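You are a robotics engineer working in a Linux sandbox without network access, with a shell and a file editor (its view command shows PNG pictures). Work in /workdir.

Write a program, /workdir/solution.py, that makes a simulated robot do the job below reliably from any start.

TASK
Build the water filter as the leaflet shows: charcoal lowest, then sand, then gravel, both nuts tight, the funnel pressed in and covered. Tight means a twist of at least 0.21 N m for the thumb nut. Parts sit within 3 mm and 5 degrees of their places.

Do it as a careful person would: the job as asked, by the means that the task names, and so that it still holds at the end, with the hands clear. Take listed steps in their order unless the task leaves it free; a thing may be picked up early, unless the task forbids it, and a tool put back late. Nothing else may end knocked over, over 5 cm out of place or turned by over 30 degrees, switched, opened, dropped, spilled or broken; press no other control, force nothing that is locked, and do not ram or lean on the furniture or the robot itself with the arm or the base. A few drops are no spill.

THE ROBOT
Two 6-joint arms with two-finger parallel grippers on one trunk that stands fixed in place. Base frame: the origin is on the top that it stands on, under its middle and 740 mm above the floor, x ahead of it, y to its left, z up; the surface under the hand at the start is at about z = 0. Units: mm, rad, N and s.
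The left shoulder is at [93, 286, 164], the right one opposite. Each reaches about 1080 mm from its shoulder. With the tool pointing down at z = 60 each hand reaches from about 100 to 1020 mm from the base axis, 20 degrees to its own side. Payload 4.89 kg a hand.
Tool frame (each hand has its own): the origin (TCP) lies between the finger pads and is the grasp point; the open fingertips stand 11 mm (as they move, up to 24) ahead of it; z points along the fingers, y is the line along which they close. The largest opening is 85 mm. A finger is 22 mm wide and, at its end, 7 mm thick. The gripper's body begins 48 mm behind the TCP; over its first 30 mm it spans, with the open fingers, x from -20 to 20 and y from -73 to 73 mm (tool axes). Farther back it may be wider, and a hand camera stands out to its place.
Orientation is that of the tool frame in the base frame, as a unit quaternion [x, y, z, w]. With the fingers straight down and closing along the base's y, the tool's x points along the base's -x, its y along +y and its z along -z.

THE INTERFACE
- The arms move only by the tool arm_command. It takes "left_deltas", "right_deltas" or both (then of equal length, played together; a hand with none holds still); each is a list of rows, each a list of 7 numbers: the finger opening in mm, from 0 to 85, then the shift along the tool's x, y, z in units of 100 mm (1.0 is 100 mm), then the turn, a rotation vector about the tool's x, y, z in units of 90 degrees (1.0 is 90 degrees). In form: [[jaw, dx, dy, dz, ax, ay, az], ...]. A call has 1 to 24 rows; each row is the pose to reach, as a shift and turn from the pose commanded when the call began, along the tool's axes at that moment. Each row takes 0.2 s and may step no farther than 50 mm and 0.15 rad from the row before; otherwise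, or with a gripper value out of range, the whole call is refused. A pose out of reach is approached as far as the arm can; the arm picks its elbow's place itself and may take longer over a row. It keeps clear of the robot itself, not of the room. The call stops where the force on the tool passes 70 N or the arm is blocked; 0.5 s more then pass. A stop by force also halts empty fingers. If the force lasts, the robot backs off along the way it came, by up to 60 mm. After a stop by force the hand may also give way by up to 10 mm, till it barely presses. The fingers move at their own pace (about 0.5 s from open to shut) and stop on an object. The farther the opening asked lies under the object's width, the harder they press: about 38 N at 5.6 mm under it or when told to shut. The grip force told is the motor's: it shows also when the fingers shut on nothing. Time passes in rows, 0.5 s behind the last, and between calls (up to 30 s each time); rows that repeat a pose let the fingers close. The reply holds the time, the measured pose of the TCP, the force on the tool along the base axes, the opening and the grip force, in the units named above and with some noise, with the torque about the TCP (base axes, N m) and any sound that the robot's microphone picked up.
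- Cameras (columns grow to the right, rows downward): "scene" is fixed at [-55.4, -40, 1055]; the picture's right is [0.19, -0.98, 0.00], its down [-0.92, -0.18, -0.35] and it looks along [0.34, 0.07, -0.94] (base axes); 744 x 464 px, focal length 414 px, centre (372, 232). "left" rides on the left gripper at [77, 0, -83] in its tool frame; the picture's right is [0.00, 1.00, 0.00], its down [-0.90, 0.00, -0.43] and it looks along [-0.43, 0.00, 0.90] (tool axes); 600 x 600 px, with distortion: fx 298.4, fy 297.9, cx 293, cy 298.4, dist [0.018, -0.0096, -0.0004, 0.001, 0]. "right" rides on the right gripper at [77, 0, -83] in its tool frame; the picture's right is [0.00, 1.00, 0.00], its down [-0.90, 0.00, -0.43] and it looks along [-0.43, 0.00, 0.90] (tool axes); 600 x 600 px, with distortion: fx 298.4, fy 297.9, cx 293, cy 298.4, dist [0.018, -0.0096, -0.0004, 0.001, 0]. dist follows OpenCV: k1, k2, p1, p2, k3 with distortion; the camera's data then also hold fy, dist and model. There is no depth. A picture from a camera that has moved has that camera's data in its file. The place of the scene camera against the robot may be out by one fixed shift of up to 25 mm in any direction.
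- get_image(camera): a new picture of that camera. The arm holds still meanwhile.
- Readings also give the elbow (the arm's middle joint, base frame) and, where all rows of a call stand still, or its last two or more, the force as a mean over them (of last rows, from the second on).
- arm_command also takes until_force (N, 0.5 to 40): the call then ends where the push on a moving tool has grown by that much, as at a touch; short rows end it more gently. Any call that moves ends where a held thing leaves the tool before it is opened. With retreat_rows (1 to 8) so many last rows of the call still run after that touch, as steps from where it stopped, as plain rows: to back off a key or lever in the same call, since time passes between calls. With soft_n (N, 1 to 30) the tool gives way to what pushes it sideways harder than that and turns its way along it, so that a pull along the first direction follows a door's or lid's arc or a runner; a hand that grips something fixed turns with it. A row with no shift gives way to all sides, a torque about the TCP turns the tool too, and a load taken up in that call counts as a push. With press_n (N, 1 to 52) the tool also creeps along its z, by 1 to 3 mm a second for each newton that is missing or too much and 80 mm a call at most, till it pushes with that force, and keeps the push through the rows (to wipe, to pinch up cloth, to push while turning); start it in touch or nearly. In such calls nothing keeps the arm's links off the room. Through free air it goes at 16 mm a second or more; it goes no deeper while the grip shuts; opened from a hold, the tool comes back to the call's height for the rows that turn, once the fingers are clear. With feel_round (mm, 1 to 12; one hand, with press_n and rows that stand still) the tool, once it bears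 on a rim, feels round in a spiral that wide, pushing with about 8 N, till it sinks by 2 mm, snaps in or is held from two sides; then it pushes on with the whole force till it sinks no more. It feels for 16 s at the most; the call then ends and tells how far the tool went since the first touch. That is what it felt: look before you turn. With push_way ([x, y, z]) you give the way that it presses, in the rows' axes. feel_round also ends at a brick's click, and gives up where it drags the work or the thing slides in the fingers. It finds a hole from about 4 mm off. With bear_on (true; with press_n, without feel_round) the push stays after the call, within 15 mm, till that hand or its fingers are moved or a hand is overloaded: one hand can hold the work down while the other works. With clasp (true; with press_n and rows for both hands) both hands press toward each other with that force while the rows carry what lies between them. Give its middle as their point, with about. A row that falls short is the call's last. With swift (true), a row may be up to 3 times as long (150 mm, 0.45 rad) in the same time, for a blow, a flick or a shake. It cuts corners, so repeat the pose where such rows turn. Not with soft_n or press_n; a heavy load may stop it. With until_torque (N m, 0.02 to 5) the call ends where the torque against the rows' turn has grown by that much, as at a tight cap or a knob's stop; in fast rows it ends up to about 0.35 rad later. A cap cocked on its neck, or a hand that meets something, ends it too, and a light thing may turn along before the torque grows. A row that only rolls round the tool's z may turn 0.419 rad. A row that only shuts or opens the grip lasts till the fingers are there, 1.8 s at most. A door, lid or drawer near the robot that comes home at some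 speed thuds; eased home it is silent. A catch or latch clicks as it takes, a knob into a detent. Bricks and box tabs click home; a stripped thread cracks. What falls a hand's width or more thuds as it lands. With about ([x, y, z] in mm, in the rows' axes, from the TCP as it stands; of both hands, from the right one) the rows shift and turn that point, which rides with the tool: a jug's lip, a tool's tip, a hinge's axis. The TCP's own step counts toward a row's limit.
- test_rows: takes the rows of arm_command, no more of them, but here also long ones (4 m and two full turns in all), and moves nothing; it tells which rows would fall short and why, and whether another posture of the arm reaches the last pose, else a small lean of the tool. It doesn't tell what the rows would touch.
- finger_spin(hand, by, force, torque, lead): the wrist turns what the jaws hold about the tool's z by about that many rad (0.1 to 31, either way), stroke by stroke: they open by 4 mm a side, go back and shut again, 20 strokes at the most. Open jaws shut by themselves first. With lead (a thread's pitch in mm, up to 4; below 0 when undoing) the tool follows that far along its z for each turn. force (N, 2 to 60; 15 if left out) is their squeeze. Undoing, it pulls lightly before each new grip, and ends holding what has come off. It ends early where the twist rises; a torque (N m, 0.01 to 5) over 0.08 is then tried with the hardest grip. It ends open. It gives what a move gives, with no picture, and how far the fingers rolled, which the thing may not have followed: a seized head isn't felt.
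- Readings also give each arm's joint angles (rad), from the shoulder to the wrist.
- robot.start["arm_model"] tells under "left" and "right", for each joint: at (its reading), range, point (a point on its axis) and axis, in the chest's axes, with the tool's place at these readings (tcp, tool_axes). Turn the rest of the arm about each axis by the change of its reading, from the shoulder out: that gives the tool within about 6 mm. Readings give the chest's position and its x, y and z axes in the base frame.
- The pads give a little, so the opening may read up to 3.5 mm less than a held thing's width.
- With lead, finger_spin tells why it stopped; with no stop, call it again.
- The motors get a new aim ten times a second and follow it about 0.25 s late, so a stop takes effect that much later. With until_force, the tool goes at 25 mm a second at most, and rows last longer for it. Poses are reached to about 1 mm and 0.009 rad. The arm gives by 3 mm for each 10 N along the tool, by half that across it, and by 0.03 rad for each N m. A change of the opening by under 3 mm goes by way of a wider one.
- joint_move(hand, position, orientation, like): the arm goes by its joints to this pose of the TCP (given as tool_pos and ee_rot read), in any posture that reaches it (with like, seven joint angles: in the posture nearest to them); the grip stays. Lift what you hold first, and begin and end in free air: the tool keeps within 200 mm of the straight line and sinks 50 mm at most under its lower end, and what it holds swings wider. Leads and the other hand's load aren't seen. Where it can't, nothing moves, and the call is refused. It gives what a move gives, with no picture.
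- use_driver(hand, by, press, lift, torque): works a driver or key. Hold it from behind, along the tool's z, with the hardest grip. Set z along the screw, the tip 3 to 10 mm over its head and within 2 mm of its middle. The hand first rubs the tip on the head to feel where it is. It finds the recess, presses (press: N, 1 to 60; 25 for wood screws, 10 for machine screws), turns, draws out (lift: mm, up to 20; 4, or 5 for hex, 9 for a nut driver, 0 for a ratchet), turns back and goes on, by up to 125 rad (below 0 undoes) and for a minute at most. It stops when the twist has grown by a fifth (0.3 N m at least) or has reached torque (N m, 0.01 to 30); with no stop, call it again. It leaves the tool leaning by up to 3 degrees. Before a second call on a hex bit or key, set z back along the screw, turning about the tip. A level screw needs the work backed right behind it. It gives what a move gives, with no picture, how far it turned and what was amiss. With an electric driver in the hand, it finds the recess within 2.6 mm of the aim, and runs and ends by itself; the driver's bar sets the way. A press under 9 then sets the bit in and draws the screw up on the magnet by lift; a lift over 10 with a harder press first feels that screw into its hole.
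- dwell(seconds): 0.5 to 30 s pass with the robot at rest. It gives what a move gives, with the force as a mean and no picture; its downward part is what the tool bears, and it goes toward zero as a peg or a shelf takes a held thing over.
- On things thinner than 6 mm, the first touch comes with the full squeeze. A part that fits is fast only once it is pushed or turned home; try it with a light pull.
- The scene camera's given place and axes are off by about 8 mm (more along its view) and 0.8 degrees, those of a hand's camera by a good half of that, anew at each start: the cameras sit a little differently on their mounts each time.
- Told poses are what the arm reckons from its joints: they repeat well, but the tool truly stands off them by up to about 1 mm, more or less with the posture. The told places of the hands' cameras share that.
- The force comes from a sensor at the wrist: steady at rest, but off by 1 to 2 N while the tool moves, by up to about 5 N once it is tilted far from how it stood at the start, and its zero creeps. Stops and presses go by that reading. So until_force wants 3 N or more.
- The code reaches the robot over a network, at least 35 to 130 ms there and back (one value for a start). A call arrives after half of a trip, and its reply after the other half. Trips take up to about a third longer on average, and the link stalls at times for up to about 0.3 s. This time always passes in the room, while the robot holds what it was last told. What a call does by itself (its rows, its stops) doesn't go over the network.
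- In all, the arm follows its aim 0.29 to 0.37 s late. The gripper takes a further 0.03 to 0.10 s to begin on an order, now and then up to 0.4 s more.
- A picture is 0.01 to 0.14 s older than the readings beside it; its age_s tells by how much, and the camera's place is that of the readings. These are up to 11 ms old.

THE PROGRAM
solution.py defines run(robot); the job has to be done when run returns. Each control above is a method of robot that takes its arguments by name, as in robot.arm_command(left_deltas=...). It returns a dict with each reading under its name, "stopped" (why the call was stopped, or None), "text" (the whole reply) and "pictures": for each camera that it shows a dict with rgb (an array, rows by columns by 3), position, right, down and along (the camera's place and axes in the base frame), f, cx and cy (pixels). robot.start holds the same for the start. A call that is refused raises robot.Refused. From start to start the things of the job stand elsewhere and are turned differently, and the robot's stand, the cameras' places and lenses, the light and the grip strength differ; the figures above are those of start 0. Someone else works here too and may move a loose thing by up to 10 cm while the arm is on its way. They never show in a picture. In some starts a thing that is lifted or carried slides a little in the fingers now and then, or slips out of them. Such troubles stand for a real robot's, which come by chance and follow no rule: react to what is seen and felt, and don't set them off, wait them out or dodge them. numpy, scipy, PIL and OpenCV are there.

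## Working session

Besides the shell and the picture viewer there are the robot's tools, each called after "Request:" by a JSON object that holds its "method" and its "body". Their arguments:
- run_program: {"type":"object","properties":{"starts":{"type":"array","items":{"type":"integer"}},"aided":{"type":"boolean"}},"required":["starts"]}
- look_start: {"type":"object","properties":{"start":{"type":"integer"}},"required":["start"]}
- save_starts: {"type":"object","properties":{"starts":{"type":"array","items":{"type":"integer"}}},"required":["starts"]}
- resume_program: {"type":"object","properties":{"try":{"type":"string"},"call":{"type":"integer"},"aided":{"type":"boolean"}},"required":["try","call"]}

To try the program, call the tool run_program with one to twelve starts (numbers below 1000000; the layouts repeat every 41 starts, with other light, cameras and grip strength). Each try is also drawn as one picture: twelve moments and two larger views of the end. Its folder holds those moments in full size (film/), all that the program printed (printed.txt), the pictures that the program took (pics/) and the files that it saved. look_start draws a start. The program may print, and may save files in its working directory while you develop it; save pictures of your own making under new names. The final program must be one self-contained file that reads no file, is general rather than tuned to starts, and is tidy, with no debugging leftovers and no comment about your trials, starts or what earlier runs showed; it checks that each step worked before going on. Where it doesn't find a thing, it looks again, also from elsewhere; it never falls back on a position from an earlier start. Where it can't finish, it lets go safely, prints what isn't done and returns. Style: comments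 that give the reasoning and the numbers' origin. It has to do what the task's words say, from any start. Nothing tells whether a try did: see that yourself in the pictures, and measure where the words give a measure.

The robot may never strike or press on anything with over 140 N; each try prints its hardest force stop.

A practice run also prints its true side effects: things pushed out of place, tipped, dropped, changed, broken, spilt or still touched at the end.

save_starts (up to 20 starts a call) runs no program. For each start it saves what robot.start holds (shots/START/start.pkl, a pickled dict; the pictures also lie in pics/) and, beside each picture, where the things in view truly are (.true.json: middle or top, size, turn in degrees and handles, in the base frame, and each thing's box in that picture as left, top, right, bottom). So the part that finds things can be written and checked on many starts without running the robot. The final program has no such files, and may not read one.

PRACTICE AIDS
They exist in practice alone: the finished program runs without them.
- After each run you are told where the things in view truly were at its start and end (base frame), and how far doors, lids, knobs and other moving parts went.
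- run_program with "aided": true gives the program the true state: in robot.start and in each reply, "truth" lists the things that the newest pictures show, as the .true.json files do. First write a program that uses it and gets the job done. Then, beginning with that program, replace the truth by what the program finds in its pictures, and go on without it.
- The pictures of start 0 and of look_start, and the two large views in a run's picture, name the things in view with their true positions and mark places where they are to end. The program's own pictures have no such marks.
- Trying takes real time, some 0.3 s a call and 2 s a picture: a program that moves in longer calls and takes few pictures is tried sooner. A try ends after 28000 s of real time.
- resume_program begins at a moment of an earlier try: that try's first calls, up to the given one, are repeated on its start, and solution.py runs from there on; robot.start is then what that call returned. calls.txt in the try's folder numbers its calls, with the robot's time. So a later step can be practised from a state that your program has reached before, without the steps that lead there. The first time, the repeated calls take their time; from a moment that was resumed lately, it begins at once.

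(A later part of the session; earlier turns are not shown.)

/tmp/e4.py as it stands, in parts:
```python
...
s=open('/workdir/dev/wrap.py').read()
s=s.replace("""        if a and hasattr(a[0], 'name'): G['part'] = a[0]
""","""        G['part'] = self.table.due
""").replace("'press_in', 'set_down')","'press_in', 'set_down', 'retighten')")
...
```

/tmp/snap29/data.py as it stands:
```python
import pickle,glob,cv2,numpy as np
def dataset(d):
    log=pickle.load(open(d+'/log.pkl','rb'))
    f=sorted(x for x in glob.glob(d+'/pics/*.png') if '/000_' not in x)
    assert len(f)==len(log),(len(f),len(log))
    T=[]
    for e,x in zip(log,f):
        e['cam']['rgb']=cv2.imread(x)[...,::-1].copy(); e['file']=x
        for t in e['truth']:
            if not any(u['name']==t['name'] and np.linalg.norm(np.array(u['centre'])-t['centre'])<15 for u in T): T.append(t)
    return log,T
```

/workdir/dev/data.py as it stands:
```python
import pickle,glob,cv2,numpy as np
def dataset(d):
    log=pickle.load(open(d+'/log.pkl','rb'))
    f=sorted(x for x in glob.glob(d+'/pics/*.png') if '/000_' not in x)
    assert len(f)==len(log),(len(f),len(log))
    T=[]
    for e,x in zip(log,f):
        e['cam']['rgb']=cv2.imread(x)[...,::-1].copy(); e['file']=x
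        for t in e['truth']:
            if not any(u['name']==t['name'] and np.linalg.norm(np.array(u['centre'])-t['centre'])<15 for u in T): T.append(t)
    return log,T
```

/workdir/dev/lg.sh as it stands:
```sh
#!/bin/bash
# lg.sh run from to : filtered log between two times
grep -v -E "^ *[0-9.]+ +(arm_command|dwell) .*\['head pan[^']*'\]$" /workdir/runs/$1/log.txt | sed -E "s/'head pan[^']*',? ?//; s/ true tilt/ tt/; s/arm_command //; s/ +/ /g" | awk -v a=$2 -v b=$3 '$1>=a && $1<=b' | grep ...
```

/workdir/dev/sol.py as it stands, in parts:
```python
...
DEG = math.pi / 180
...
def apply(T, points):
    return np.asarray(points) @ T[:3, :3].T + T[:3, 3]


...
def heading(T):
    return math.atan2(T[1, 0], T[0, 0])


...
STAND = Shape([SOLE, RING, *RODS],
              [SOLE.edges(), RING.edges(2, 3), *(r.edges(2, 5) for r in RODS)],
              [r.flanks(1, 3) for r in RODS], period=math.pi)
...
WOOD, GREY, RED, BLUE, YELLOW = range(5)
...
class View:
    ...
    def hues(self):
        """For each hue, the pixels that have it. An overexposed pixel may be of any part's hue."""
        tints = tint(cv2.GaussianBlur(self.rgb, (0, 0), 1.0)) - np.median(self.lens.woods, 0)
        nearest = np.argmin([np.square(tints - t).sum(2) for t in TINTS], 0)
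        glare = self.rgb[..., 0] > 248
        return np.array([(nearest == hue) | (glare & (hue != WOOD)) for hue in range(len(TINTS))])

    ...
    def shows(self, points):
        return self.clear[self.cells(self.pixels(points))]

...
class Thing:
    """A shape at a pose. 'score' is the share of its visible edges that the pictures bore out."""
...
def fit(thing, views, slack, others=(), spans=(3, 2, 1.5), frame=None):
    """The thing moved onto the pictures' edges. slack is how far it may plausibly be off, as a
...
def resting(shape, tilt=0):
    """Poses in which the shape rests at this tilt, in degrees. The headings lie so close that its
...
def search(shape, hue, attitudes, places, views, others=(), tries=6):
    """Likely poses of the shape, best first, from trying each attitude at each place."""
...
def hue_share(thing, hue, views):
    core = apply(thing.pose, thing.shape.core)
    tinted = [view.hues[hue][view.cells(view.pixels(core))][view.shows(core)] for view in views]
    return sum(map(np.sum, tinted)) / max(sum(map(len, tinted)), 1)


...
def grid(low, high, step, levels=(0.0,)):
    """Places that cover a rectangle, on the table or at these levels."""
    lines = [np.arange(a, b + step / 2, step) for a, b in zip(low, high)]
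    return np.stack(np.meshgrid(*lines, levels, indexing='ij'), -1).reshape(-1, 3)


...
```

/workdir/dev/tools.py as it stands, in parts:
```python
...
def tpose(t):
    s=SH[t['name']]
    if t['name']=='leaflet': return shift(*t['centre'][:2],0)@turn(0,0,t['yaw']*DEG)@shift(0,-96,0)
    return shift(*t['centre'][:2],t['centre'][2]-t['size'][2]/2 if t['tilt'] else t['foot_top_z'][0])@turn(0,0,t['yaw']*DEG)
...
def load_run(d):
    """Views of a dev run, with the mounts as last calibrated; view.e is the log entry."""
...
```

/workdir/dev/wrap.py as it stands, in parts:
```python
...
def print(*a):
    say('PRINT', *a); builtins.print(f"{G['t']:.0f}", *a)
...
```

Request:
{"method": "run_program", "body": {"starts": [64,55,58,59,60,61,62,63,65,66,67,68], "aided": true}}

```text
start 64: the program ran to its end; ended at 1221 s after 458 calls; force stops 0; side effects: none; picture: runs/029_start64/film.png
truly, at the start (base frame, mm): filter stand middle [212.0, -109.0, 111.0], turned -90.0 degrees; steel cup middle [370.0, -116.0, 26.0], turned 170.0 degrees; spacer sleeve middle [295.0, 291.0, 59.0], turned -67.0 degrees; spacer sleeve middle [314.0, 245.0, 59.0], turned -67.0 degrees; spout plate middle [174.0, 255.0, 17.0], turned 115.0 degrees; top plate middle [112.0, -59.0, 10.0], turned -95.0 degrees; charcoal cartridge middle [490.0, -382.0, 22.0], turned 21.0 degrees; sand cartridge middle [347.0, 13.0, 22.0], turned -93.0 degrees; gravel cartridge middle [196.0, -242.0, 22.0], turned 116.0 degrees; thumb nut middle [310.0, -363.0, 8.0], turned -140.0 degrees; funnel middle [322.0, 133.0, 31.0], turned -45.0 degrees; leaflet middle [514.0, -110.0, 133.0], turned -90.0 degrees; red fuse middle [297.0, -490.0, 23.0], turned -90.0 degrees; blue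 fuse middle [297.0, -526.0, 23.0], turned -90.0 degrees; battery cell middle [217.0, -490.0, 38.0], turned -90.0 degrees; yellow fuse middle [297.0, -562.0, 23.0], turned -90.0 degrees
truly, at the end (base frame, mm): filter stand middle [212.0, -108.0, 111.0], turned -89.0 degrees; steel cup middle [211.0, -109.0, 38.0], turned -174.0 degrees; spacer sleeve middle [213.0, -165.0, 142.0], turned -138.0 degrees; spout plate middle [212.0, -108.0, 83.0], turned 90.0 degrees; top plate middle [212.0, -109.0, 206.0], turned -90.0 degrees; charcoal cartridge middle [211.0, -109.0, 109.0], turned 106.0 degrees; sand cartridge middle [212.0, -109.0, 145.0], turned -108.0 degrees; gravel cartridge middle [211.0, -110.0, 181.0], turned 132.0 degrees; funnel lid middle [212.0, -109.0, 264.0], turned -22.0 degrees; thumb nut middle [211.0, -52.0, 212.0], turned 44.0 degrees; thumb nut middle [212.0, -164.0, 212.0], turned 20.0 degrees; funnel middle [212.0, -109.0, 232.0], turned -60.0 degrees
1220 The filter is built.

start 55: the program ran to its end; ended at 191 s after 114 calls; force stops 0; side effects: none; picture: runs/029_start55/film.png
truly, at the start (base frame, mm): filter stand middle [388.0, -71.0, 111.0], turned -86.0 degrees; steel cup middle [265.0, -332.0, 26.0], turned -56.0 degrees; spacer sleeve middle [362.0, 232.0, 59.0], turned -102.0 degrees; spacer sleeve middle [352.0, 183.0, 59.0], turned -102.0 degrees; spout plate middle [253.0, 30.0, 12.0], turned -120.0 degrees; top plate middle [212.0, 269.0, 21.0], turned -122.0 degrees; charcoal cartridge middle [364.0, -341.0, 22.0], turned 168.0 degrees; sand cartridge middle [271.0, -89.0, 22.0], turned -3.0 degrees; gravel cartridge middle [151.0, -227.0, 22.0], turned 2.0 degrees; funnel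 lid middle [425.0, -224.0, 14.0], turned 160.0 degrees; thumb nut middle [341.0, -199.0, 8.0], turned 9.0 degrees; thumb nut middle [466.0, -378.0, 8.0], turned 175.0 degrees; funnel middle [460.0, 219.0, 26.0], turned 129.0 degrees; leaflet middle [599.0, -105.0, 133.0], turned -89.0 degrees; red fuse middle [397.0, -490.0, 23.0], turned -90.0 degrees; blue fuse middle [397.0, -526.0, 23.0], turned -90.0 degrees
truly, at the end (base frame, mm): filter stand middle [388.0, -71.0, 111.0], turned -86.0 degrees; steel cup middle [265.0, -332.0, 26.0], turned -56.0 degrees; spacer sleeve middle [362.0, 232.0, 59.0], turned -102.0 degrees; spacer sleeve middle [352.0, 183.0, 59.0], turned -102.0 degrees; spout plate middle [253.0, 30.0, 12.0], turned -120.0 degrees; top plate middle [212.0, 269.0, 21.0], turned -122.0 degrees; charcoal cartridge middle [364.0, -341.0, 22.0], turned 168.0 degrees; sand cartridge middle [271.0, -89.0, 22.0], turned -3.0 degrees; gravel cartridge middle [151.0, -227.0, 22.0], turned 2.0 degrees; funnel lid middle [425.0, -224.0, 14.0], turned 160.0 degrees; thumb nut middle [341.0, -199.0, 8.0], turned 9.0 degrees; thumb nut middle [466.0, -378.0, 8.0], turned 175.0 degrees; funnel middle [460.0, 219.0, 26.0], turned 129.0 degrees; parts holder middle [264.0, 181.0, 14.0], turned -102.0 degrees
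90 cup: the stand is not to be seen
191 CRASH AttributeError("'NoneType' object has no attribute 'shape'")

start 58: the program ran to its end; ended at 1110 s after 438 calls; force stops 0; side effects: none; picture: runs/029_start58/film.png
truly, at the start (base frame, mm): filter stand middle [318.0, -149.0, 111.0], turned 12.0 degrees; steel cup middle [340.0, -20.0, 26.0], turned 86.0 degrees; spacer sleeve middle [321.0, 281.0, 59.0], turned -91.0 degrees; spacer sleeve middle [320.0, 231.0, 59.0], turned -91.0 degrees; spout plate middle [108.0, 214.0, 13.0], turned 16.0 degrees; top plate middle [262.0, 337.0, 12.0], turned 3.0 degrees; charcoal cartridge middle [245.0, -265.0, 22.0], turned -4.0 degrees; sand cartridge middle [184.0, 14.0, 22.0], turned 51.0 degrees; gravel cartridge middle [137.0, -189.0, 22.0], turned -18.0 degrees; funnel lid middle [226.0, -362.0, 14.0], turned 15.0 degrees; thumb nut middle [335.0, -308.0, 8.0], turned -159.0 degrees; thumb nut middle [405.0, 70.0, 8.0], turned -16.0 degrees; funnel middle [441.0, 283.0, 26.0], turned -118.0 degrees; leaflet middle [541.0, -39.0, 133.0], turned -91.0 degrees; red fuse middle [347.0, -440.0, 23.0], turned -90.0 degrees; blue fuse middle [347.0, -476.0, 23.0], turned -90.0 degrees
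truly, at the end (base frame, mm): filter stand middle [317.0, -148.0, 111.0], turned 13.0 degrees; steel cup middle [316.0, -149.0, 38.0], turned 99.0 degrees; spacer sleeve middle [371.0, -135.0, 142.0], turned -78.0 degrees; spacer sleeve middle [261.0, -161.0, 142.0], turned 102.0 degrees; spout plate middle [316.0, -148.0, 83.0], turned -167.0 degrees; top plate middle [316.0, -148.0, 206.0], turned 13.0 degrees; charcoal cartridge middle [316.0, -149.0, 109.0], turned 99.0 degrees; sand cartridge middle [316.0, -149.0, 145.0], turned 79.0 degrees; gravel cartridge middle [316.0, -149.0, 181.0], turned 25.0 degrees; funnel lid middle [316.0, -148.0, 264.0], turned -2.0 degrees; thumb nut middle [371.0, -136.0, 212.0], turned -160.0 degrees; thumb nut middle [262.0, -161.0, 212.0], turned -50.0 degrees; funnel middle [316.0, -148.0, 232.0], turned -136.0 degrees
1110 The filter is built.

start 59: the program ran to its end; ended at 1377 s after 554 calls; force stops 0; side effects: none; picture: runs/029_start59/film.png
truly, at the start (base frame, mm): filter stand middle [404.0, -6.0, 111.0], turned 28.0 degrees; steel cup middle [164.0, -91.0, 26.0], turned -35.0 degrees; spacer sleeve middle [381.0, 306.0, 59.0], turned -82.0 degrees; spacer sleeve middle [388.0, 257.0, 59.0], turned -82.0 degrees; spout plate middle [271.0, 267.0, 18.0], turned 48.0 degrees; top plate middle [161.0, 41.0, 10.0], turned -110.0 degrees; charcoal cartridge middle [279.0, -134.0, 22.0], turned -107.0 degrees; sand cartridge middle [387.0, -139.0, 22.0], turned 57.0 degrees; gravel cartridge middle [256.0, -217.0, 22.0], turned 23.0 degrees; funnel lid middle [435.0, -254.0, 14.0], turned -43.0 degrees; thumb nut middle [273.0, -68.0, 8.0], turned 104.0 degrees; thumb nut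 middle [217.0, -295.0, 8.0], turned 50.0 degrees; funnel middle [426.0, 109.0, 22.0], turned -140.0 degrees; leaflet middle [614.0, -10.0, 133.0], turned -90.0 degrees; red fuse middle [397.0, -390.0, 23.0], turned -90.0 degrees; blue fuse middle [397.0, -426.0, 23.0], turned -90.0 degrees
truly, at the end (base frame, mm): filter stand middle [403.0, -6.0, 111.0], turned 28.0 degrees; steel cup middle [402.0, -7.0, 38.0], turned -7.0 degrees; spacer sleeve middle [452.0, 20.0, 142.0], turned -132.0 degrees; spacer sleeve middle [353.0, -33.0, 142.0], turned -98.0 degrees; spout plate middle [403.0, -7.0, 83.0], turned 28.0 degrees; top plate middle [403.0, -7.0, 206.0], turned -152.0 degrees; charcoal cartridge middle [402.0, -8.0, 109.0], turned -74.0 degrees; sand cartridge middle [402.0, -8.0, 145.0], turned 97.0 degrees; gravel cartridge middle [402.0, -7.0, 181.0], turned 37.0 degrees; funnel lid middle [402.0, -7.0, 264.0], turned 0.0 degrees; thumb nut middle [452.0, 20.0, 212.0], turned -84.0 degrees; thumb nut middle [354.0, -32.0, 212.0], turned 18.0 degrees; funnel middle [403.0, -7.0, 232.0], turned 65.0 degrees
1377 The filter is built.

start 60: the program ran to its end; ended at 1049 s after 411 calls; force stops 0; side effects: none; picture: runs/029_start60/film.png
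truly, at the start (base frame, mm): filter stand middle [352.0, 0.0, 111.0], turned 4.0 degrees; steel cup middle [309.0, -142.0, 26.0], turned 14.0 degrees; spacer sleeve middle [465.0, 291.0, 59.0], turned -95.0 degrees; spacer sleeve middle [460.0, 242.0, 59.0], turned -95.0 degrees; spout plate middle [146.0, 4.0, 12.0], turned -86.0 degrees; top plate middle [266.0, 306.0, 15.0], turned 25.0 degrees; charcoal cartridge middle [429.0, -181.0, 22.0], turned 137.0 degrees; sand cartridge middle [213.0, -122.0, 22.0], turned -172.0 degrees; gravel cartridge middle [294.0, -240.0, 22.0], turned 147.0 degrees; funnel lid middle [541.0, -314.0, 14.0], turned -167.0 degrees; thumb nut middle [403.0, -100.0, 8.0], turned 6.0 degrees; thumb nut middle [396.0, -276.0, 8.0], turned 11.0 degrees; funnel middle [162.0, 198.0, 26.0], turned -92.0 degrees; leaflet middle [614.0, -10.0, 133.0], turned -90.0 degrees; parts holder middle [374.0, 229.0, 14.0], turned -95.0 degrees; red fuse middle [397.0, -390.0, 23.0], turned -90.0 degrees
truly, at the end (base frame, mm): filter stand middle [351.0, 0.0, 111.0], turned 4.0 degrees; steel cup middle [350.0, 0.0, 38.0], turned 34.0 degrees; spacer sleeve middle [295.0, -5.0, 142.0], turned -121.0 degrees; spout plate middle [351.0, 0.0, 83.0], turned -176.0 degrees; top plate middle [350.0, 0.0, 206.0], turned 4.0 degrees; charcoal cartridge middle [350.0, 0.0, 109.0], turned 171.0 degrees; sand cartridge middle [351.0, 0.0, 145.0], turned 177.0 degrees; gravel cartridge middle [351.0, 1.0, 181.0], turned 166.0 degrees; funnel lid middle [351.0, 1.0, 264.0], turned -133.0 degrees; thumb nut middle [407.0, 4.0, 212.0], turned -19.0 degrees; thumb nut middle [295.0, -4.0, 212.0], turned 35.0 degrees; funnel middle [350.0, 0.0, 232.0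], turned -134.0 degrees
1049 The filter is built.

start 61: the program ran to its end; ended at 1198 s after 445 calls; force stops 0; side effects: none; picture: runs/029_start61/film.png
truly, at the start (base frame, mm): filter stand middle [233.0, -59.0, 111.0], turned 89.0 degrees; steel cup middle [369.0, -284.0, 26.0], turned -141.0 degrees; spacer sleeve middle [371.0, 349.0, 59.0], turned -83.0 degrees; spacer sleeve middle [377.0, 299.0, 59.0], turned -83.0 degrees; spout plate middle [165.0, 148.0, 12.0], turned -39.0 degrees; top plate middle [300.0, 270.0, 27.0], turned -83.0 degrees; charcoal cartridge middle [70.0, -101.0, 22.0], turned -17.0 degrees; sand cartridge middle [464.0, -283.0, 22.0], turned -112.0 degrees; gravel cartridge middle [109.0, -299.0, 22.0], turned 98.0 degrees; funnel lid middle [344.0, -155.0, 14.0], turned -163.0 degrees; thumb nut middle [268.0, -247.0, 8.0], turned 134.0 degrees; thumb nut middle [415.0, -78.0, 8.0], turned 57.0 degrees; funnel middle [421.0, 99.0, 26.0], turned 95.0 degrees; red fuse middle [347.0, -390.0, 23.0], turned -90.0 degrees; blue fuse middle [347.0, -426.0, 23.0], turned -90.0 degrees; yellow fuse middle [347.0, -462.0, 23.0], turned -90.0 degrees
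truly, at the end (base frame, mm): filter stand middle [232.0, -61.0, 111.0], turned 89.0 degrees; steel cup middle [231.0, -62.0, 38.0], turned -97.0 degrees; spacer sleeve middle [233.0, -5.0, 142.0], turned 141.0 degrees; spacer sleeve middle [231.0, -118.0, 142.0], turned -144.0 degrees; spout plate middle [231.0, -62.0, 83.0], turned -91.0 degrees; top plate middle [232.0, -61.0, 206.0], turned -91.0 degrees; charcoal cartridge middle [232.0, -62.0, 109.0], turned -48.0 degrees; sand cartridge middle [232.0, -62.0, 145.0], turned -68.0 degrees; gravel cartridge middle [232.0, -61.0, 181.0], turned -80.0 degrees; funnel lid middle [232.0, -60.0, 264.0], turned -147.0 degrees; thumb nut middle [233.0, -5.0, 212.0], turned 137.0 degrees; thumb nut middle [232.0, -117.0, 212.0], turned 11.0 degrees; funnel middle [232.0, -61.0, 232.0], turned 95.0 degrees
1198 The filter is built.

start 62: the program ran to its end; ended at 1355 s after 521 calls; force stops 0; side effects: none; picture: runs/029_start62/film.png
truly, at the start (base frame, mm): filter stand middle [312.0, 66.0, 111.0], turned -91.0 degrees; steel cup middle [185.0, -105.0, 26.0], turned 51.0 degrees; spacer sleeve middle [384.0, 366.0, 59.0], turned -100.0 degrees; spacer sleeve middle [375.0, 316.0, 59.0], turned -100.0 degrees; spout plate middle [114.0, 277.0, 12.0], turned -154.0 degrees; top plate middle [309.0, 402.0, 19.0], turned -76.0 degrees; charcoal cartridge middle [129.0, -246.0, 22.0], turned -173.0 degrees; sand cartridge middle [334.0, -150.0, 22.0], turned -3.0 degrees; gravel cartridge middle [168.0, -3.0, 22.0], turned -174.0 degrees; funnel lid middle [534.0, -294.0, 14.0], turned 167.0 degrees; thumb nut middle [300.0, -86.0, 8.0], turned 4.0 degrees; thumb nut middle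 [103.0, -144.0, 8.0], turned -57.0 degrees; funnel middle [122.0, 98.0, 26.0], turned -6.0 degrees; leaflet middle [553.0, 92.0, 133.0], turned -87.0 degrees; red fuse middle [347.0, -340.0, 23.0], turned -90.0 degrees; blue fuse middle [347.0, -376.0, 23.0], turned -90.0 degrees
truly, at the end (base frame, mm): filter stand middle [312.0, 65.0, 111.0], turned -92.0 degrees; steel cup middle [312.0, 65.0, 38.0], turned 50.0 degrees; spacer sleeve middle [314.0, 121.0, 142.0], turned -84.0 degrees; spacer sleeve middle [310.0, 9.0, 142.0], turned 110.0 degrees; spout plate middle [311.0, 66.0, 83.0], turned -92.0 degrees; top plate middle [312.0, 65.0, 206.0], turned -92.0 degrees; charcoal cartridge middle [311.0, 66.0, 109.0], turned -146.0 degrees; sand cartridge middle [312.0, 66.0, 145.0], turned 10.0 degrees; gravel cartridge middle [312.0, 65.0, 181.0], turned 169.0 degrees; funnel lid middle [311.0, 65.0, 264.0], turned -150.0 degrees; thumb nut middle [314.0, 121.0, 212.0], turned 3.0 degrees; thumb nut middle [310.0, 9.0, 212.0], turned 108.0 degrees; funnel middle [312.0, 65.0, 232.0], turned -37.0 degrees
1355 The filter is built.

start 63: the program ran to its end; ended at 1329 s after 564 calls; force stops 0; side effects: none; picture: runs/029_start63/film.png
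truly, at the start (base frame, mm): filter stand middle [272.0, -39.0, 111.0], turned 82.0 degrees; steel cup middle [292.0, -271.0, 26.0], turned -5.0 degrees; spacer sleeve middle [291.0, 316.0, 59.0], turned -72.0 degrees; spacer sleeve middle [307.0, 268.0, 59.0], turned -72.0 degrees; spout plate middle [124.0, 183.0, 18.0], turned 111.0 degrees; top plate middle [237.0, 224.0, 27.0], turned -72.0 degrees; charcoal cartridge middle [152.0, -252.0, 22.0], turned 172.0 degrees; sand cartridge middle [136.0, -106.0, 22.0], turned 105.0 degrees; gravel cartridge middle [391.0, -31.0, 22.0], turned 111.0 degrees; funnel lid middle [376.0, -302.0, 14.0], turned -74.0 degrees; thumb nut middle [503.0, -272.0, 8.0], turned -101.0 degrees; thumb nut middle [63.0, -93.0, 8.0], turned 6.0 degrees; funnel middle [333.0, -174.0, 26.0], turned 83.0 degrees; leaflet middle [549.0, -13.0, 133.0], turned -92.0 degrees; red fuse middle [347.0, -440.0, 23.0], turned -90.0 degrees; blue fuse middle [347.0, -476.0, 23.0], turned -90.0 degrees
truly, at the end (base frame, mm): filter stand middle [271.0, -39.0, 111.0], turned 81.0 degrees; steel cup middle [271.0, -39.0, 38.0], turned 31.0 degrees; spacer sleeve middle [279.0, 17.0, 142.0], turned -110.0 degrees; spacer sleeve middle [263.0, -94.0, 142.0], turned -110.0 degrees; spout plate middle [271.0, -38.0, 83.0], turned -99.0 degrees; top plate middle [271.0, -40.0, 206.0], turned -98.0 degrees; charcoal cartridge middle [270.0, -38.0, 109.0], turned 149.0 degrees; sand cartridge middle [271.0, -39.0, 145.0], turned -133.0 degrees; gravel cartridge middle [270.0, -39.0, 181.0], turned 132.0 degrees; funnel lid middle [271.0, -39.0, 264.0], turned -37.0 degrees; thumb nut middle [263.0, -94.0, 212.0], turned 165.0 degrees; thumb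 nut middle [280.0, 16.0, 212.0], turned 153.0 degrees; funnel middle [271.0, -40.0, 232.0], turned 104.0 degrees
350 sand: the fingers did not get hold of it
539 gravel: it does not sit right
1329 The filter is built.

start 65: the program ran to its end; ended at 1250 s after 505 calls; force stops 0; side effects: none; picture: runs/029_start65/film.png
truly, at the start (base frame, mm): filter stand middle [339.0, 121.0, 111.0], turned 147.0 degrees; steel cup middle [212.0, -19.0, 26.0], turned -147.0 degrees; spacer sleeve middle [410.0, 422.0, 59.0], turned -99.0 degrees; spacer sleeve middle [402.0, 372.0, 59.0], turned -99.0 degrees; spout plate middle [232.0, 323.0, 17.0], turned -153.0 degrees; top plate middle [332.0, 489.0, 13.0], turned 86.0 degrees; charcoal cartridge middle [256.0, -163.0, 22.0], turned 52.0 degrees; sand cartridge middle [397.0, -45.0, 22.0], turned 126.0 degrees; gravel cartridge middle [378.0, -143.0, 22.0], turned -164.0 degrees; funnel lid middle [530.0, -186.0, 14.0], turned 151.0 degrees; thumb nut middle [169.0, -122.0, 8.0], turned 21.0 degrees; thumb nut middle [478.0, 53.0, 8.0], turned 141.0 degrees; funnel middle [546.0, 468.0, 26.0], turned 24.0 degrees; leaflet middle [615.0, 105.0, 133.0], turned -91.0 degrees; parts holder middle [315.0, 365.0, 14.0], turned -99.0 degrees; red fuse middle [397.0, -290.0, 23.0], turned -90.0 degrees
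truly, at the end (base frame, mm): filter stand middle [339.0, 120.0, 111.0], turned 147.0 degrees; steel cup middle [339.0, 119.0, 38.0], turned -180.0 degrees; spacer sleeve middle [292.0, 150.0, 142.0], turned 133.0 degrees; spout plate middle [339.0, 119.0, 83.0], turned 147.0 degrees; top plate middle [340.0, 120.0, 206.0], turned -33.0 degrees; charcoal cartridge middle [338.0, 119.0, 109.0], turned 34.0 degrees; sand cartridge middle [339.0, 119.0, 145.0], turned 108.0 degrees; gravel cartridge middle [339.0, 120.0, 181.0], turned -167.0 degrees; funnel lid middle [340.0, 120.0, 264.0], turned -166.0 degrees; thumb nut middle [386.0, 89.0, 212.0], turned 7.0 degrees; thumb nut middle [292.0, 151.0, 212.0], turned 141.0 degrees; funnel middle [340.0, 120.0, 232.0], turned -24.0 degrees
1250 The filter is built.

start 66: the program ran to its end; ended at 1134 s after 450 calls; force stops 0; side effects: none; picture: runs/029_start66/film.png
truly, at the start (base frame, mm): filter stand middle [318.0, -28.0, 111.0], turned -169.0 degrees; steel cup middle [206.0, -208.0, 26.0], turned -93.0 degrees; spacer sleeve middle [339.0, 264.0, 59.0], turned -77.0 degrees; spacer sleeve middle [350.0, 215.0, 59.0], turned -77.0 degrees; spout plate middle [487.0, 283.0, 12.0], turned -104.0 degrees; top plate middle [276.0, 178.0, 27.0], turned -77.0 degrees; charcoal cartridge middle [172.0, -19.0, 22.0], turned 15.0 degrees; sand cartridge middle [512.0, -301.0, 22.0], turned -123.0 degrees; gravel cartridge middle [453.0, -92.0, 22.0], turned -25.0 degrees; funnel lid middle [388.0, -190.0, 14.0], turned -5.0 degrees; thumb nut middle [319.0, -332.0, 8.0], turned 133.0 degrees; thumb nut middle [155.0, -342.0, 8.0], turned -97.0 degrees; funnel middle [378.0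, 107.0, 31.0], turned -173.0 degrees; leaflet middle [603.0, -27.0, 133.0], turned -90.0 degrees; red fuse middle [397.0, -440.0, 23.0], turned -90.0 degrees; parts holder middle [271.0, 176.0, 14.0], turned -77.0 degrees
truly, at the end (base frame, mm): filter stand middle [317.0, -29.0, 111.0], turned -169.0 degrees; steel cup middle [317.0, -30.0, 38.0], turned -68.0 degrees; spacer sleeve middle [372.0, -18.0, 142.0], turned -105.0 degrees; spacer sleeve middle [262.0, -40.0, 142.0], turned -96.0 degrees; spout plate middle [317.0, -29.0, 83.0], turned -169.0 degrees; top plate middle [317.0, -30.0, 206.0], turned 11.0 degrees; charcoal cartridge middle [317.0, -29.0, 109.0], turned 25.0 degrees; sand cartridge middle [317.0, -30.0, 145.0], turned -97.0 degrees; gravel cartridge middle [317.0, -29.0, 181.0], turned -15.0 degrees; funnel lid middle [317.0, -30.0, 264.0], turned 21.0 degrees; thumb nut middle [372.0, -18.0, 212.0], turned 162.0 degrees; thumb nut middle [262.0, -39.0, 212.0], turned -6.0 degrees; funnel middle [317.0, -30.0, 232.0], turned 168.0 degrees
1134 The filter is built.

start 67: the program ran to its end; ended at 1206 s after 492 calls; force stops 0; side effects: none; picture: runs/029_start67/film.png
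truly, at the start (base frame, mm): filter stand middle [239.0, -16.0, 111.0], turned -67.0 degrees; steel cup middle [345.0, -188.0, 26.0], turned 176.0 degrees; spacer sleeve middle [432.0, 268.0, 59.0], turned -99.0 degrees; spacer sleeve middle [424.0, 219.0, 59.0], turned -99.0 degrees; spout plate middle [213.0, 243.0, 15.0], turned -172.0 degrees; top plate middle [342.0, 212.0, 27.0], turned -99.0 degrees; charcoal cartridge middle [427.0, -112.0, 22.0], turned -10.0 degrees; sand cartridge middle [467.0, 3.0, 22.0], turned 106.0 degrees; gravel cartridge middle [155.0, -206.0, 22.0], turned -11.0 degrees; funnel lid middle [580.0, -348.0, 14.0], turned -77.0 degrees; thumb nut middle [204.0, -289.0, 8.0], turned -163.0 degrees; thumb nut middle [403.0, -333.0, 8.0], turned -70.0 degrees; funnel middle [422.0, 118.0, 31.0], turned -85.0 degrees; parts holder middle [337.0, 213.0, 14.0], turned -99.0 degrees; leaflet middle [623.0, -62.0, 133.0], turned -90.0 degrees; red fuse middle [397.0, -440.0, 23.0], turned -90.0 degrees
truly, at the end (base frame, mm): filter stand middle [239.0, -15.0, 111.0], turned -67.0 degrees; steel cup middle [239.0, -15.0, 38.0], turned -130.0 degrees; spout plate middle [239.0, -15.0, 83.0], turned 113.0 degrees; top plate middle [239.0, -15.0, 206.0], turned -66.0 degrees; charcoal cartridge middle [239.0, -15.0, 109.0], turned 13.0 degrees; sand cartridge middle [240.0, -15.0, 145.0], turned 99.0 degrees; gravel cartridge middle [240.0, -15.0, 181.0], turned 27.0 degrees; funnel lid middle [239.0, -15.0, 264.0], turned 22.0 degrees; thumb nut middle [261.0, -67.0, 212.0], turned -166.0 degrees; thumb nut middle [217.0, 36.0, 212.0], turned -17.0 degrees; funnel middle [239.0, -15.0, 232.0], turned -122.0 degrees
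531 first nut: the fingers did not get hold of it
1206 The filter is built.

start 68: the program ran to its end; ended at 1134 s after 442 calls; force stops 0; side effects: none; picture: runs/029_start68/film.png
truly, at the start (base frame, mm): filter stand middle [338.0, 2.0, 111.0], turned -91.0 degrees; steel cup middle [185.0, 0.0, 26.0], turned -120.0 degrees; spacer sleeve middle [458.0, 304.0, 59.0], turned -93.0 degrees; spacer sleeve middle [456.0, 254.0, 59.0], turned -93.0 degrees; spout plate middle [122.0, 111.0, 12.0], turned 3.0 degrees; top plate middle [527.0, 323.0, 10.0], turned -87.0 degrees; charcoal cartridge middle [184.0, -142.0, 22.0], turned 146.0 degrees; sand cartridge middle [453.0, 71.0, 22.0], turned 56.0 degrees; gravel cartridge middle [296.0, -234.0, 22.0], turned 25.0 degrees; funnel lid middle [347.0, -135.0, 14.0], turned 122.0 degrees; thumb nut middle [233.0, 96.0, 8.0], turned 95.0 degrees; thumb nut middle [559.0, -344.0, 8.0], turned 133.0 degrees; funnel middle [241.0, 403.0, 26.0], turned 43.0 degrees; leaflet middle [608.0, 9.0, 133.0], turned -90.0 degrees; parts holder middle [370.0, 238.0, 14.0], turned -93.0 degrees; red fuse middle [397.0, -390.0, 23.0], turned -90.0 degrees
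truly, at the end (base frame, mm): filter stand middle [338.0, 3.0, 111.0], turned -91.0 degrees; steel cup middle [338.0, 3.0, 38.0], turned -136.0 degrees; spacer sleeve middle [337.0, -53.0, 142.0], turned 6.0 degrees; spacer sleeve middle [339.0, 59.0, 142.0], turned 42.0 degrees; spout plate middle [338.0, 3.0, 83.0], turned -90.0 degrees; top plate middle [338.0, 3.0, 206.0], turned -91.0 degrees; charcoal cartridge middle [338.0, 3.0, 109.0], turned 146.0 degrees; sand cartridge middle [338.0, 3.0, 145.0], turned 55.0 degrees; gravel cartridge middle [338.0, 3.0, 181.0], turned 55.0 degrees; funnel lid middle [338.0, 3.0, 264.0], turned 121.0 degrees; thumb nut middle [338.0, 59.0, 212.0], turned 61.0 degrees; thumb nut middle [337.0, -53.0, 212.0], turned 149.0 degrees; funnel middle [338.0, 3.0, 232.0], turned -168.0 degrees
1134 The filter is built.
```

```bash
cd /workdir/dev; cat /tmp/first29.txt | cut -c1-150; tail -20 ../runs/029_start55/log.txt | cut -c1-200; ./lg.sh 029_start63 480 680 | head -40
```

```text
014_start0   n 11 mean 0.657 min 0.49 cup     err 1.9 max 2.3 second  cpu 112 wall 700 flipped [] leaflet [564.0]
018_start1 skip IndexError('list index out of range')
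014_start2   n 12 mean 0.704 min 0.54 second  err 1.1 max 1.6 first s cpu 137 wall 750 flipped [] leaflet [614.0]
014_start3   n 12 mean 0.706 min 0.57 second  err 1.4 max 2.4 second  cpu 606 wall 700 flipped [] leaflet [556.0]
019_start4   n 12 mean 0.668 min 0.56 second  err 1.1 max 4.1 top pla cpu 101 wall 700 flipped [] leaflet [566.0]
019_start5   n 12 mean 0.668 min 0.56 second  err 1.2 max 2.7 first s cpu 119 wall 750 flipped [] leaflet [611.0]
019_start6   n 12 mean 0.714 min 0.58 second  err 0.9 max 1.6 lid     cpu 115 wall 700 flipped [] leaflet [549.0]
021_start7   n 12 mean 0.697 min 0.58 second  err 1.7 max 2.7 gravel  cpu 99 wall 700 flipped [] leaflet [552.0]
019_start8   n 12 mean 0.706 min 0.57 second  err 1.2 max 1.6 spout p cpu 85 wall 750 flipped [] leaflet [614.0]
020_start9   n 12 mean 0.686 min 0.55 second  err 0.9 max 3.1 funnel  cpu 78 wall 750 flipped [] leaflet [588.0]
019_start10  n 12 mean 0.665 min 0.54 sand    err 1.2 max 5.2 funnel  cpu 81 wall 750 flipped [] leaflet [610.0]
019_start11  n 12 mean 0.710 min 0.57 second  err 1.1 max 1.8 second  cpu 90 wall 750 flipped [] leaflet [610.0]
021_start12  n 12 mean 0.686 min 0.49 second  err 1.2 max 1.8 cup     cpu 84 wall 750 flipped [] leaflet [606.0]
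021_start13  n 12 mean 0.693 min 0.54 cup     err 1.5 max 2.4 spout p cpu 77 wall 750 flipped [] leaflet [612.0]
021_start14  n 12 mean 0.682 min 0.48 sand    err 1.7 max 2.1 gravel  cpu 85 wall 750 flipped [] leaflet [599.0]
021_start15  n 12 mean 0.705 min 0.56 second  err 1.5 max 2.5 funnel  cpu 90 wall 750 flipped [] leaflet [614.0]
021_start16  n 12 mean 0.650 min 0.52 second  err 1.6 max 2.5 charcoa cpu 91 wall 750 flipped [] leaflet [614.0]
021_start17  n 12 mean 0.672 min 0.58 second  err 0.9 max 1.3 gravel  cpu 88 wall 700 flipped [] leaflet [541.0]
014_start18  n 11 mean 0.632 min 0.53 second  err 1.5 max 2.0 second  cpu 88 wall 750 flipped [] leaflet [614.0]
                                 ~^^^^^^^^^^^^^^^
  File "solution.py", line 1642, in survey
    self.table.take_stock(list(views))
    ~~~~~~~~~~~~~~~~~~~~~^^^^^^^^^^^^^
  File "solution.py", line 2104, in g
    t = time.process_time(); r = f(self, *a, **k)
                                 ~^^^^^^^^^^^^^^^
  File "solution.py", line 1267, in take_stock
    self.sight_stand(views)
    ~~~~~~~~~~~~~~~~^^^^^^^
  File "solution.py", line 2104, in g
    t = time.process_time(); r = f(self, *a, **k)
                                 ~^^^^^^^^^^^^^^^
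  File "solution.py", line 1235, in sight_stand
    shape, seen = self.stand.shape, fitted(self.stand)
                  ^^^^^^^^^^^^^^^^
AttributeError: 'NoneType' object has no attribute 'shape'

 191.3 PRINT CRASH AttributeError("'NoneType' object has no attribute 'shape'")
 191.3 end
 483.0 load sand 0.49 at [270.8 -35.9 272.8] tilt 0.2 | err [-0.2 1.1 -0.2] tt 0 moved [-1.8 -0. 0. ] [-0. 0. -0.]
 483.0 slid? sand 0.55 at [270.7 -35.8 272.8] tilt 1.1 | err [-0.3 1.2 -0.2] tt 0 moved [-0.1 0.1 -0. ] [-0. 1.1 0. ]
 483.0 stand 0.55 at [271. -37.8 111.3] tilt 0.1 | err [-1. 1.2 0.3] tt 0 dyaw -0.2
 483.0 weight 1.5
 490.8 load sand 0.34 at [270.2 -37.4 160.4] tilt 0.2 | err [-0.8 1.6 0.4] tt 0 moved [-0.1 0.5 0. ] [ 0. 0. -0.]
 490.8 slid? sand 0.40 at [270.3 -37.3 160.2] tilt 1.5 | err [-0.7 1.7 0.2] tt 0 moved [-0. -0.1 0.2] [ 0. 1.5 -0. ]
 490.8 stand 0.51 at [271.2 -37.3 111.1] tilt 0.1 | err [-0.8 1.7 0.1] tt 0 dyaw -0.4
 490.8 weight 0.9
 496.0 {'until_force': 5} [270.4, -41.2, 154.5] F [0.7, -0.4, 0.5] w 50.7 ['stopped in row 4 (right hand): TOUCH']
 496.0 lower True height 0.7
 498.6 inspect:sand pic 41
 499.8 stand 0.62 at [271.2 -37.6 111.7] tilt 0.1 | err [-0.8 1.4 0.7] tt 0 dyaw -0.4
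 499.8 off [-0.2 0.9 -1. ] sand 0.64 at [270.9 -36.8 144.6] tilt 1.8 | err [-1.1 1.2 -1.4] tt 0
 499.8 grasp:gravel pic 42
 499.8 grip right w 52 spin 30 lean 15 tool lean 15 risk 0.0 prospect 26 bite 28.5 cpu 3.5 
 509.9 hover gravel 0.56 at [390.8 -30.3 21.4] tilt 0.0 | err [-0.2 0.7 -0.6] tt 0 moved [ 0.4 -0.6 0.1] [-0. 0. -0.]
 517.6 shut 51.1 22.6 [393.1 -29. 30.8] F [ 0.5 -0.1 1.4]
 519.7 lifted, weight 2.5
 519.7 insert:gravel pic 43
 519.7 route 282 to [272.4 -36. 281.7] cpu 0.2
 524.3 load gravel 0.56 at [270.4 -37.5 272. ] tilt 0.2 | err [-0.6 0.5 -0. ] tt 0 moved [0.5 0.2 0. ] [-0. 0. -0.]
 524.3 slid? gravel 0.55 at [270.6 -37.5 271.6] tilt 0.1 | err [-0.4 0.5 -0.4] tt 0 moved [-0.2 -0.1 0.4] [-0. 0.3 -0. ]
 524.3 stand 0.65 at [270.6 -38. 111.5] tilt 0.1 | err [-1.4 1. 0.5] tt 0 dyaw -0.3
 524.3 weight 2.2
 530.4 load gravel 0.48 at [270.4 -37.7 196.4] tilt 0.2 | err [-0.6 0.3 0.4] tt 0 moved [ 0. -0. -0.] [-0. 0. -0.]
 530.4 slid? gravel 0.49 at [270.6 -36.9 194.6] tilt 0.5 | err [-0.4 1.1 -1.4] tt 0 moved [-1.2 0.3 1.5] [-0. 0.7 -0. ]
 530.4 stand 0.64 at [271.1 -37.7 111.5] tilt 0.1 | err [-0.9 1.3 0.5] tt 0 dyaw -0.7
 530.4 weight 1.9
 535.2 {'until_force': 5} [272.8, -35.4, 190.7] F [0.6, 0.5, 0.8] w 51.1 ['stopped in row 3 (right hand): TOUCH']
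 535.2 lower True height 0.2
 537.8 inspect:gravel pic 45
 539.0 stand 0.61 at [271.3 -38. 111.7] tilt 0.1 | err [-0.7 1. 0.7] tt 0 dyaw -0.5
 539.0 off [-0. 1.7 -3.8] gravel 0.59 at [271.4 -36.4 177.7] tilt 0.6 | err [ 0.4 1.6 -4.3] tt 0
 539.0 PRINT gravel: it does not sit right
 539.0 survey:gravel pic 46
 616.9 stand 0.61 at [271. -37.6 112. ] tilt 0.2 | err [-1. 1.4 1. ] tt 0 dyaw -0.2
 616.9 cands gravel [(0.67, [271.0, -37.0, 182.0], 0)]
 616.9 stock cpu 13 stand 0.61 at [271. -37.6 111.5] tilt 0.0 | err [-1. 1.4 0.5] tt 0 dyaw -0.2
 616.9 gravel 0.47 at [270.8 -37. 182. ] tilt 0.0 | err [-0.2 1. 0. ] tt 0
 616.9 grasp:first sleeve pic 58
```

```bash
cd /workdir/dev; cat > t64.py <<'E'
from tools import *
import sol
log,V=load_run(sys.argv[1]); S=[V[i] for i in range(12)]
T=[t for v in S for t in v.e['truth'] if t['name']=='filter stand'][0]; P=tpose(T); print(T)
for v in S: v.lens.mount=v.lens.told
print([np.median(L.woods,0) for L in {v.lens for v in S}])
tiles=[]
for v in S:
    im=v.rgb.astype(np.uint8).copy(); h=np.zeros_like(im)
    for k,c in enumerate([(150,100,50),(200,200,200),(255,0,0),(0,0,255),(255,255,0)]): h[v.hues[k]]=c
    th=Thing(STAND,P)
    print(v.i,v.shows(apply(P,STAND.core)).mean().round(2),'hue',round(hue_share(th,GREY,[v]),2),'fit',round(fit(th,[v],(4,4,2,0.01,0.01,0.03),(),(6,3,2,1.5)).score,2))
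    tiles.append(cv2.resize(np.vstack([im,h]),None,fx=0.45,fy=0.45))
cv2.imwrite('/workdir/view/s.png',np.vstack([np.hstack(tiles[:6]),np.hstack(tiles[6:])])[...,::-1])
f=search(STAND,GREY,resting(STAND),grid((40,-300),(540,300),7),S,tries=3)
for t in f: print(t.middle,t.score,heading(t.pose)/DEG)
E
OMP_NUM_THREADS=1 python3 t64.py 029_start55
```

```text
{'name': 'filter stand', 'centre': [388.0, -71.0, 111.0], 'size': [160.0, 100.0, 223.0], 'yaw': -86.0, 'tilt': 0, 'foot_top_z': [0.0, 223.0]}
[array([ 0.19397223, -0.30025893], dtype=float32), array([ 0.14434814, -0.2690413 ], dtype=float32)]
0 1.0 hue 0.92 fit 0.56
1 0.25 hue 0.67 fit 0.32
2 1.0 hue 0.92 fit 0.63
3 0.75 hue 1.0 fit 0.4
4 0.83 hue 0.8 fit 0.68
5 0.08 hue 1.0 fit 0.57
6 1.0 hue 0.92 fit 0.35
7 1.0 hue 1.0 fit 0.51
8 1.0 hue 1.0 fit 0.53
9 1.0 hue 0.83 fit 0.49
10 1.0 hue 1.0 fit 0.28
11 1.0 hue 0.92 fit 0.4
[386.87717738 -61.59096923 111.50000085] 0.27586195855134427 96.69185116118028
[385.43371767 -60.06297275 111.50000082] 0.14450000632634602 44.063414579775575
```

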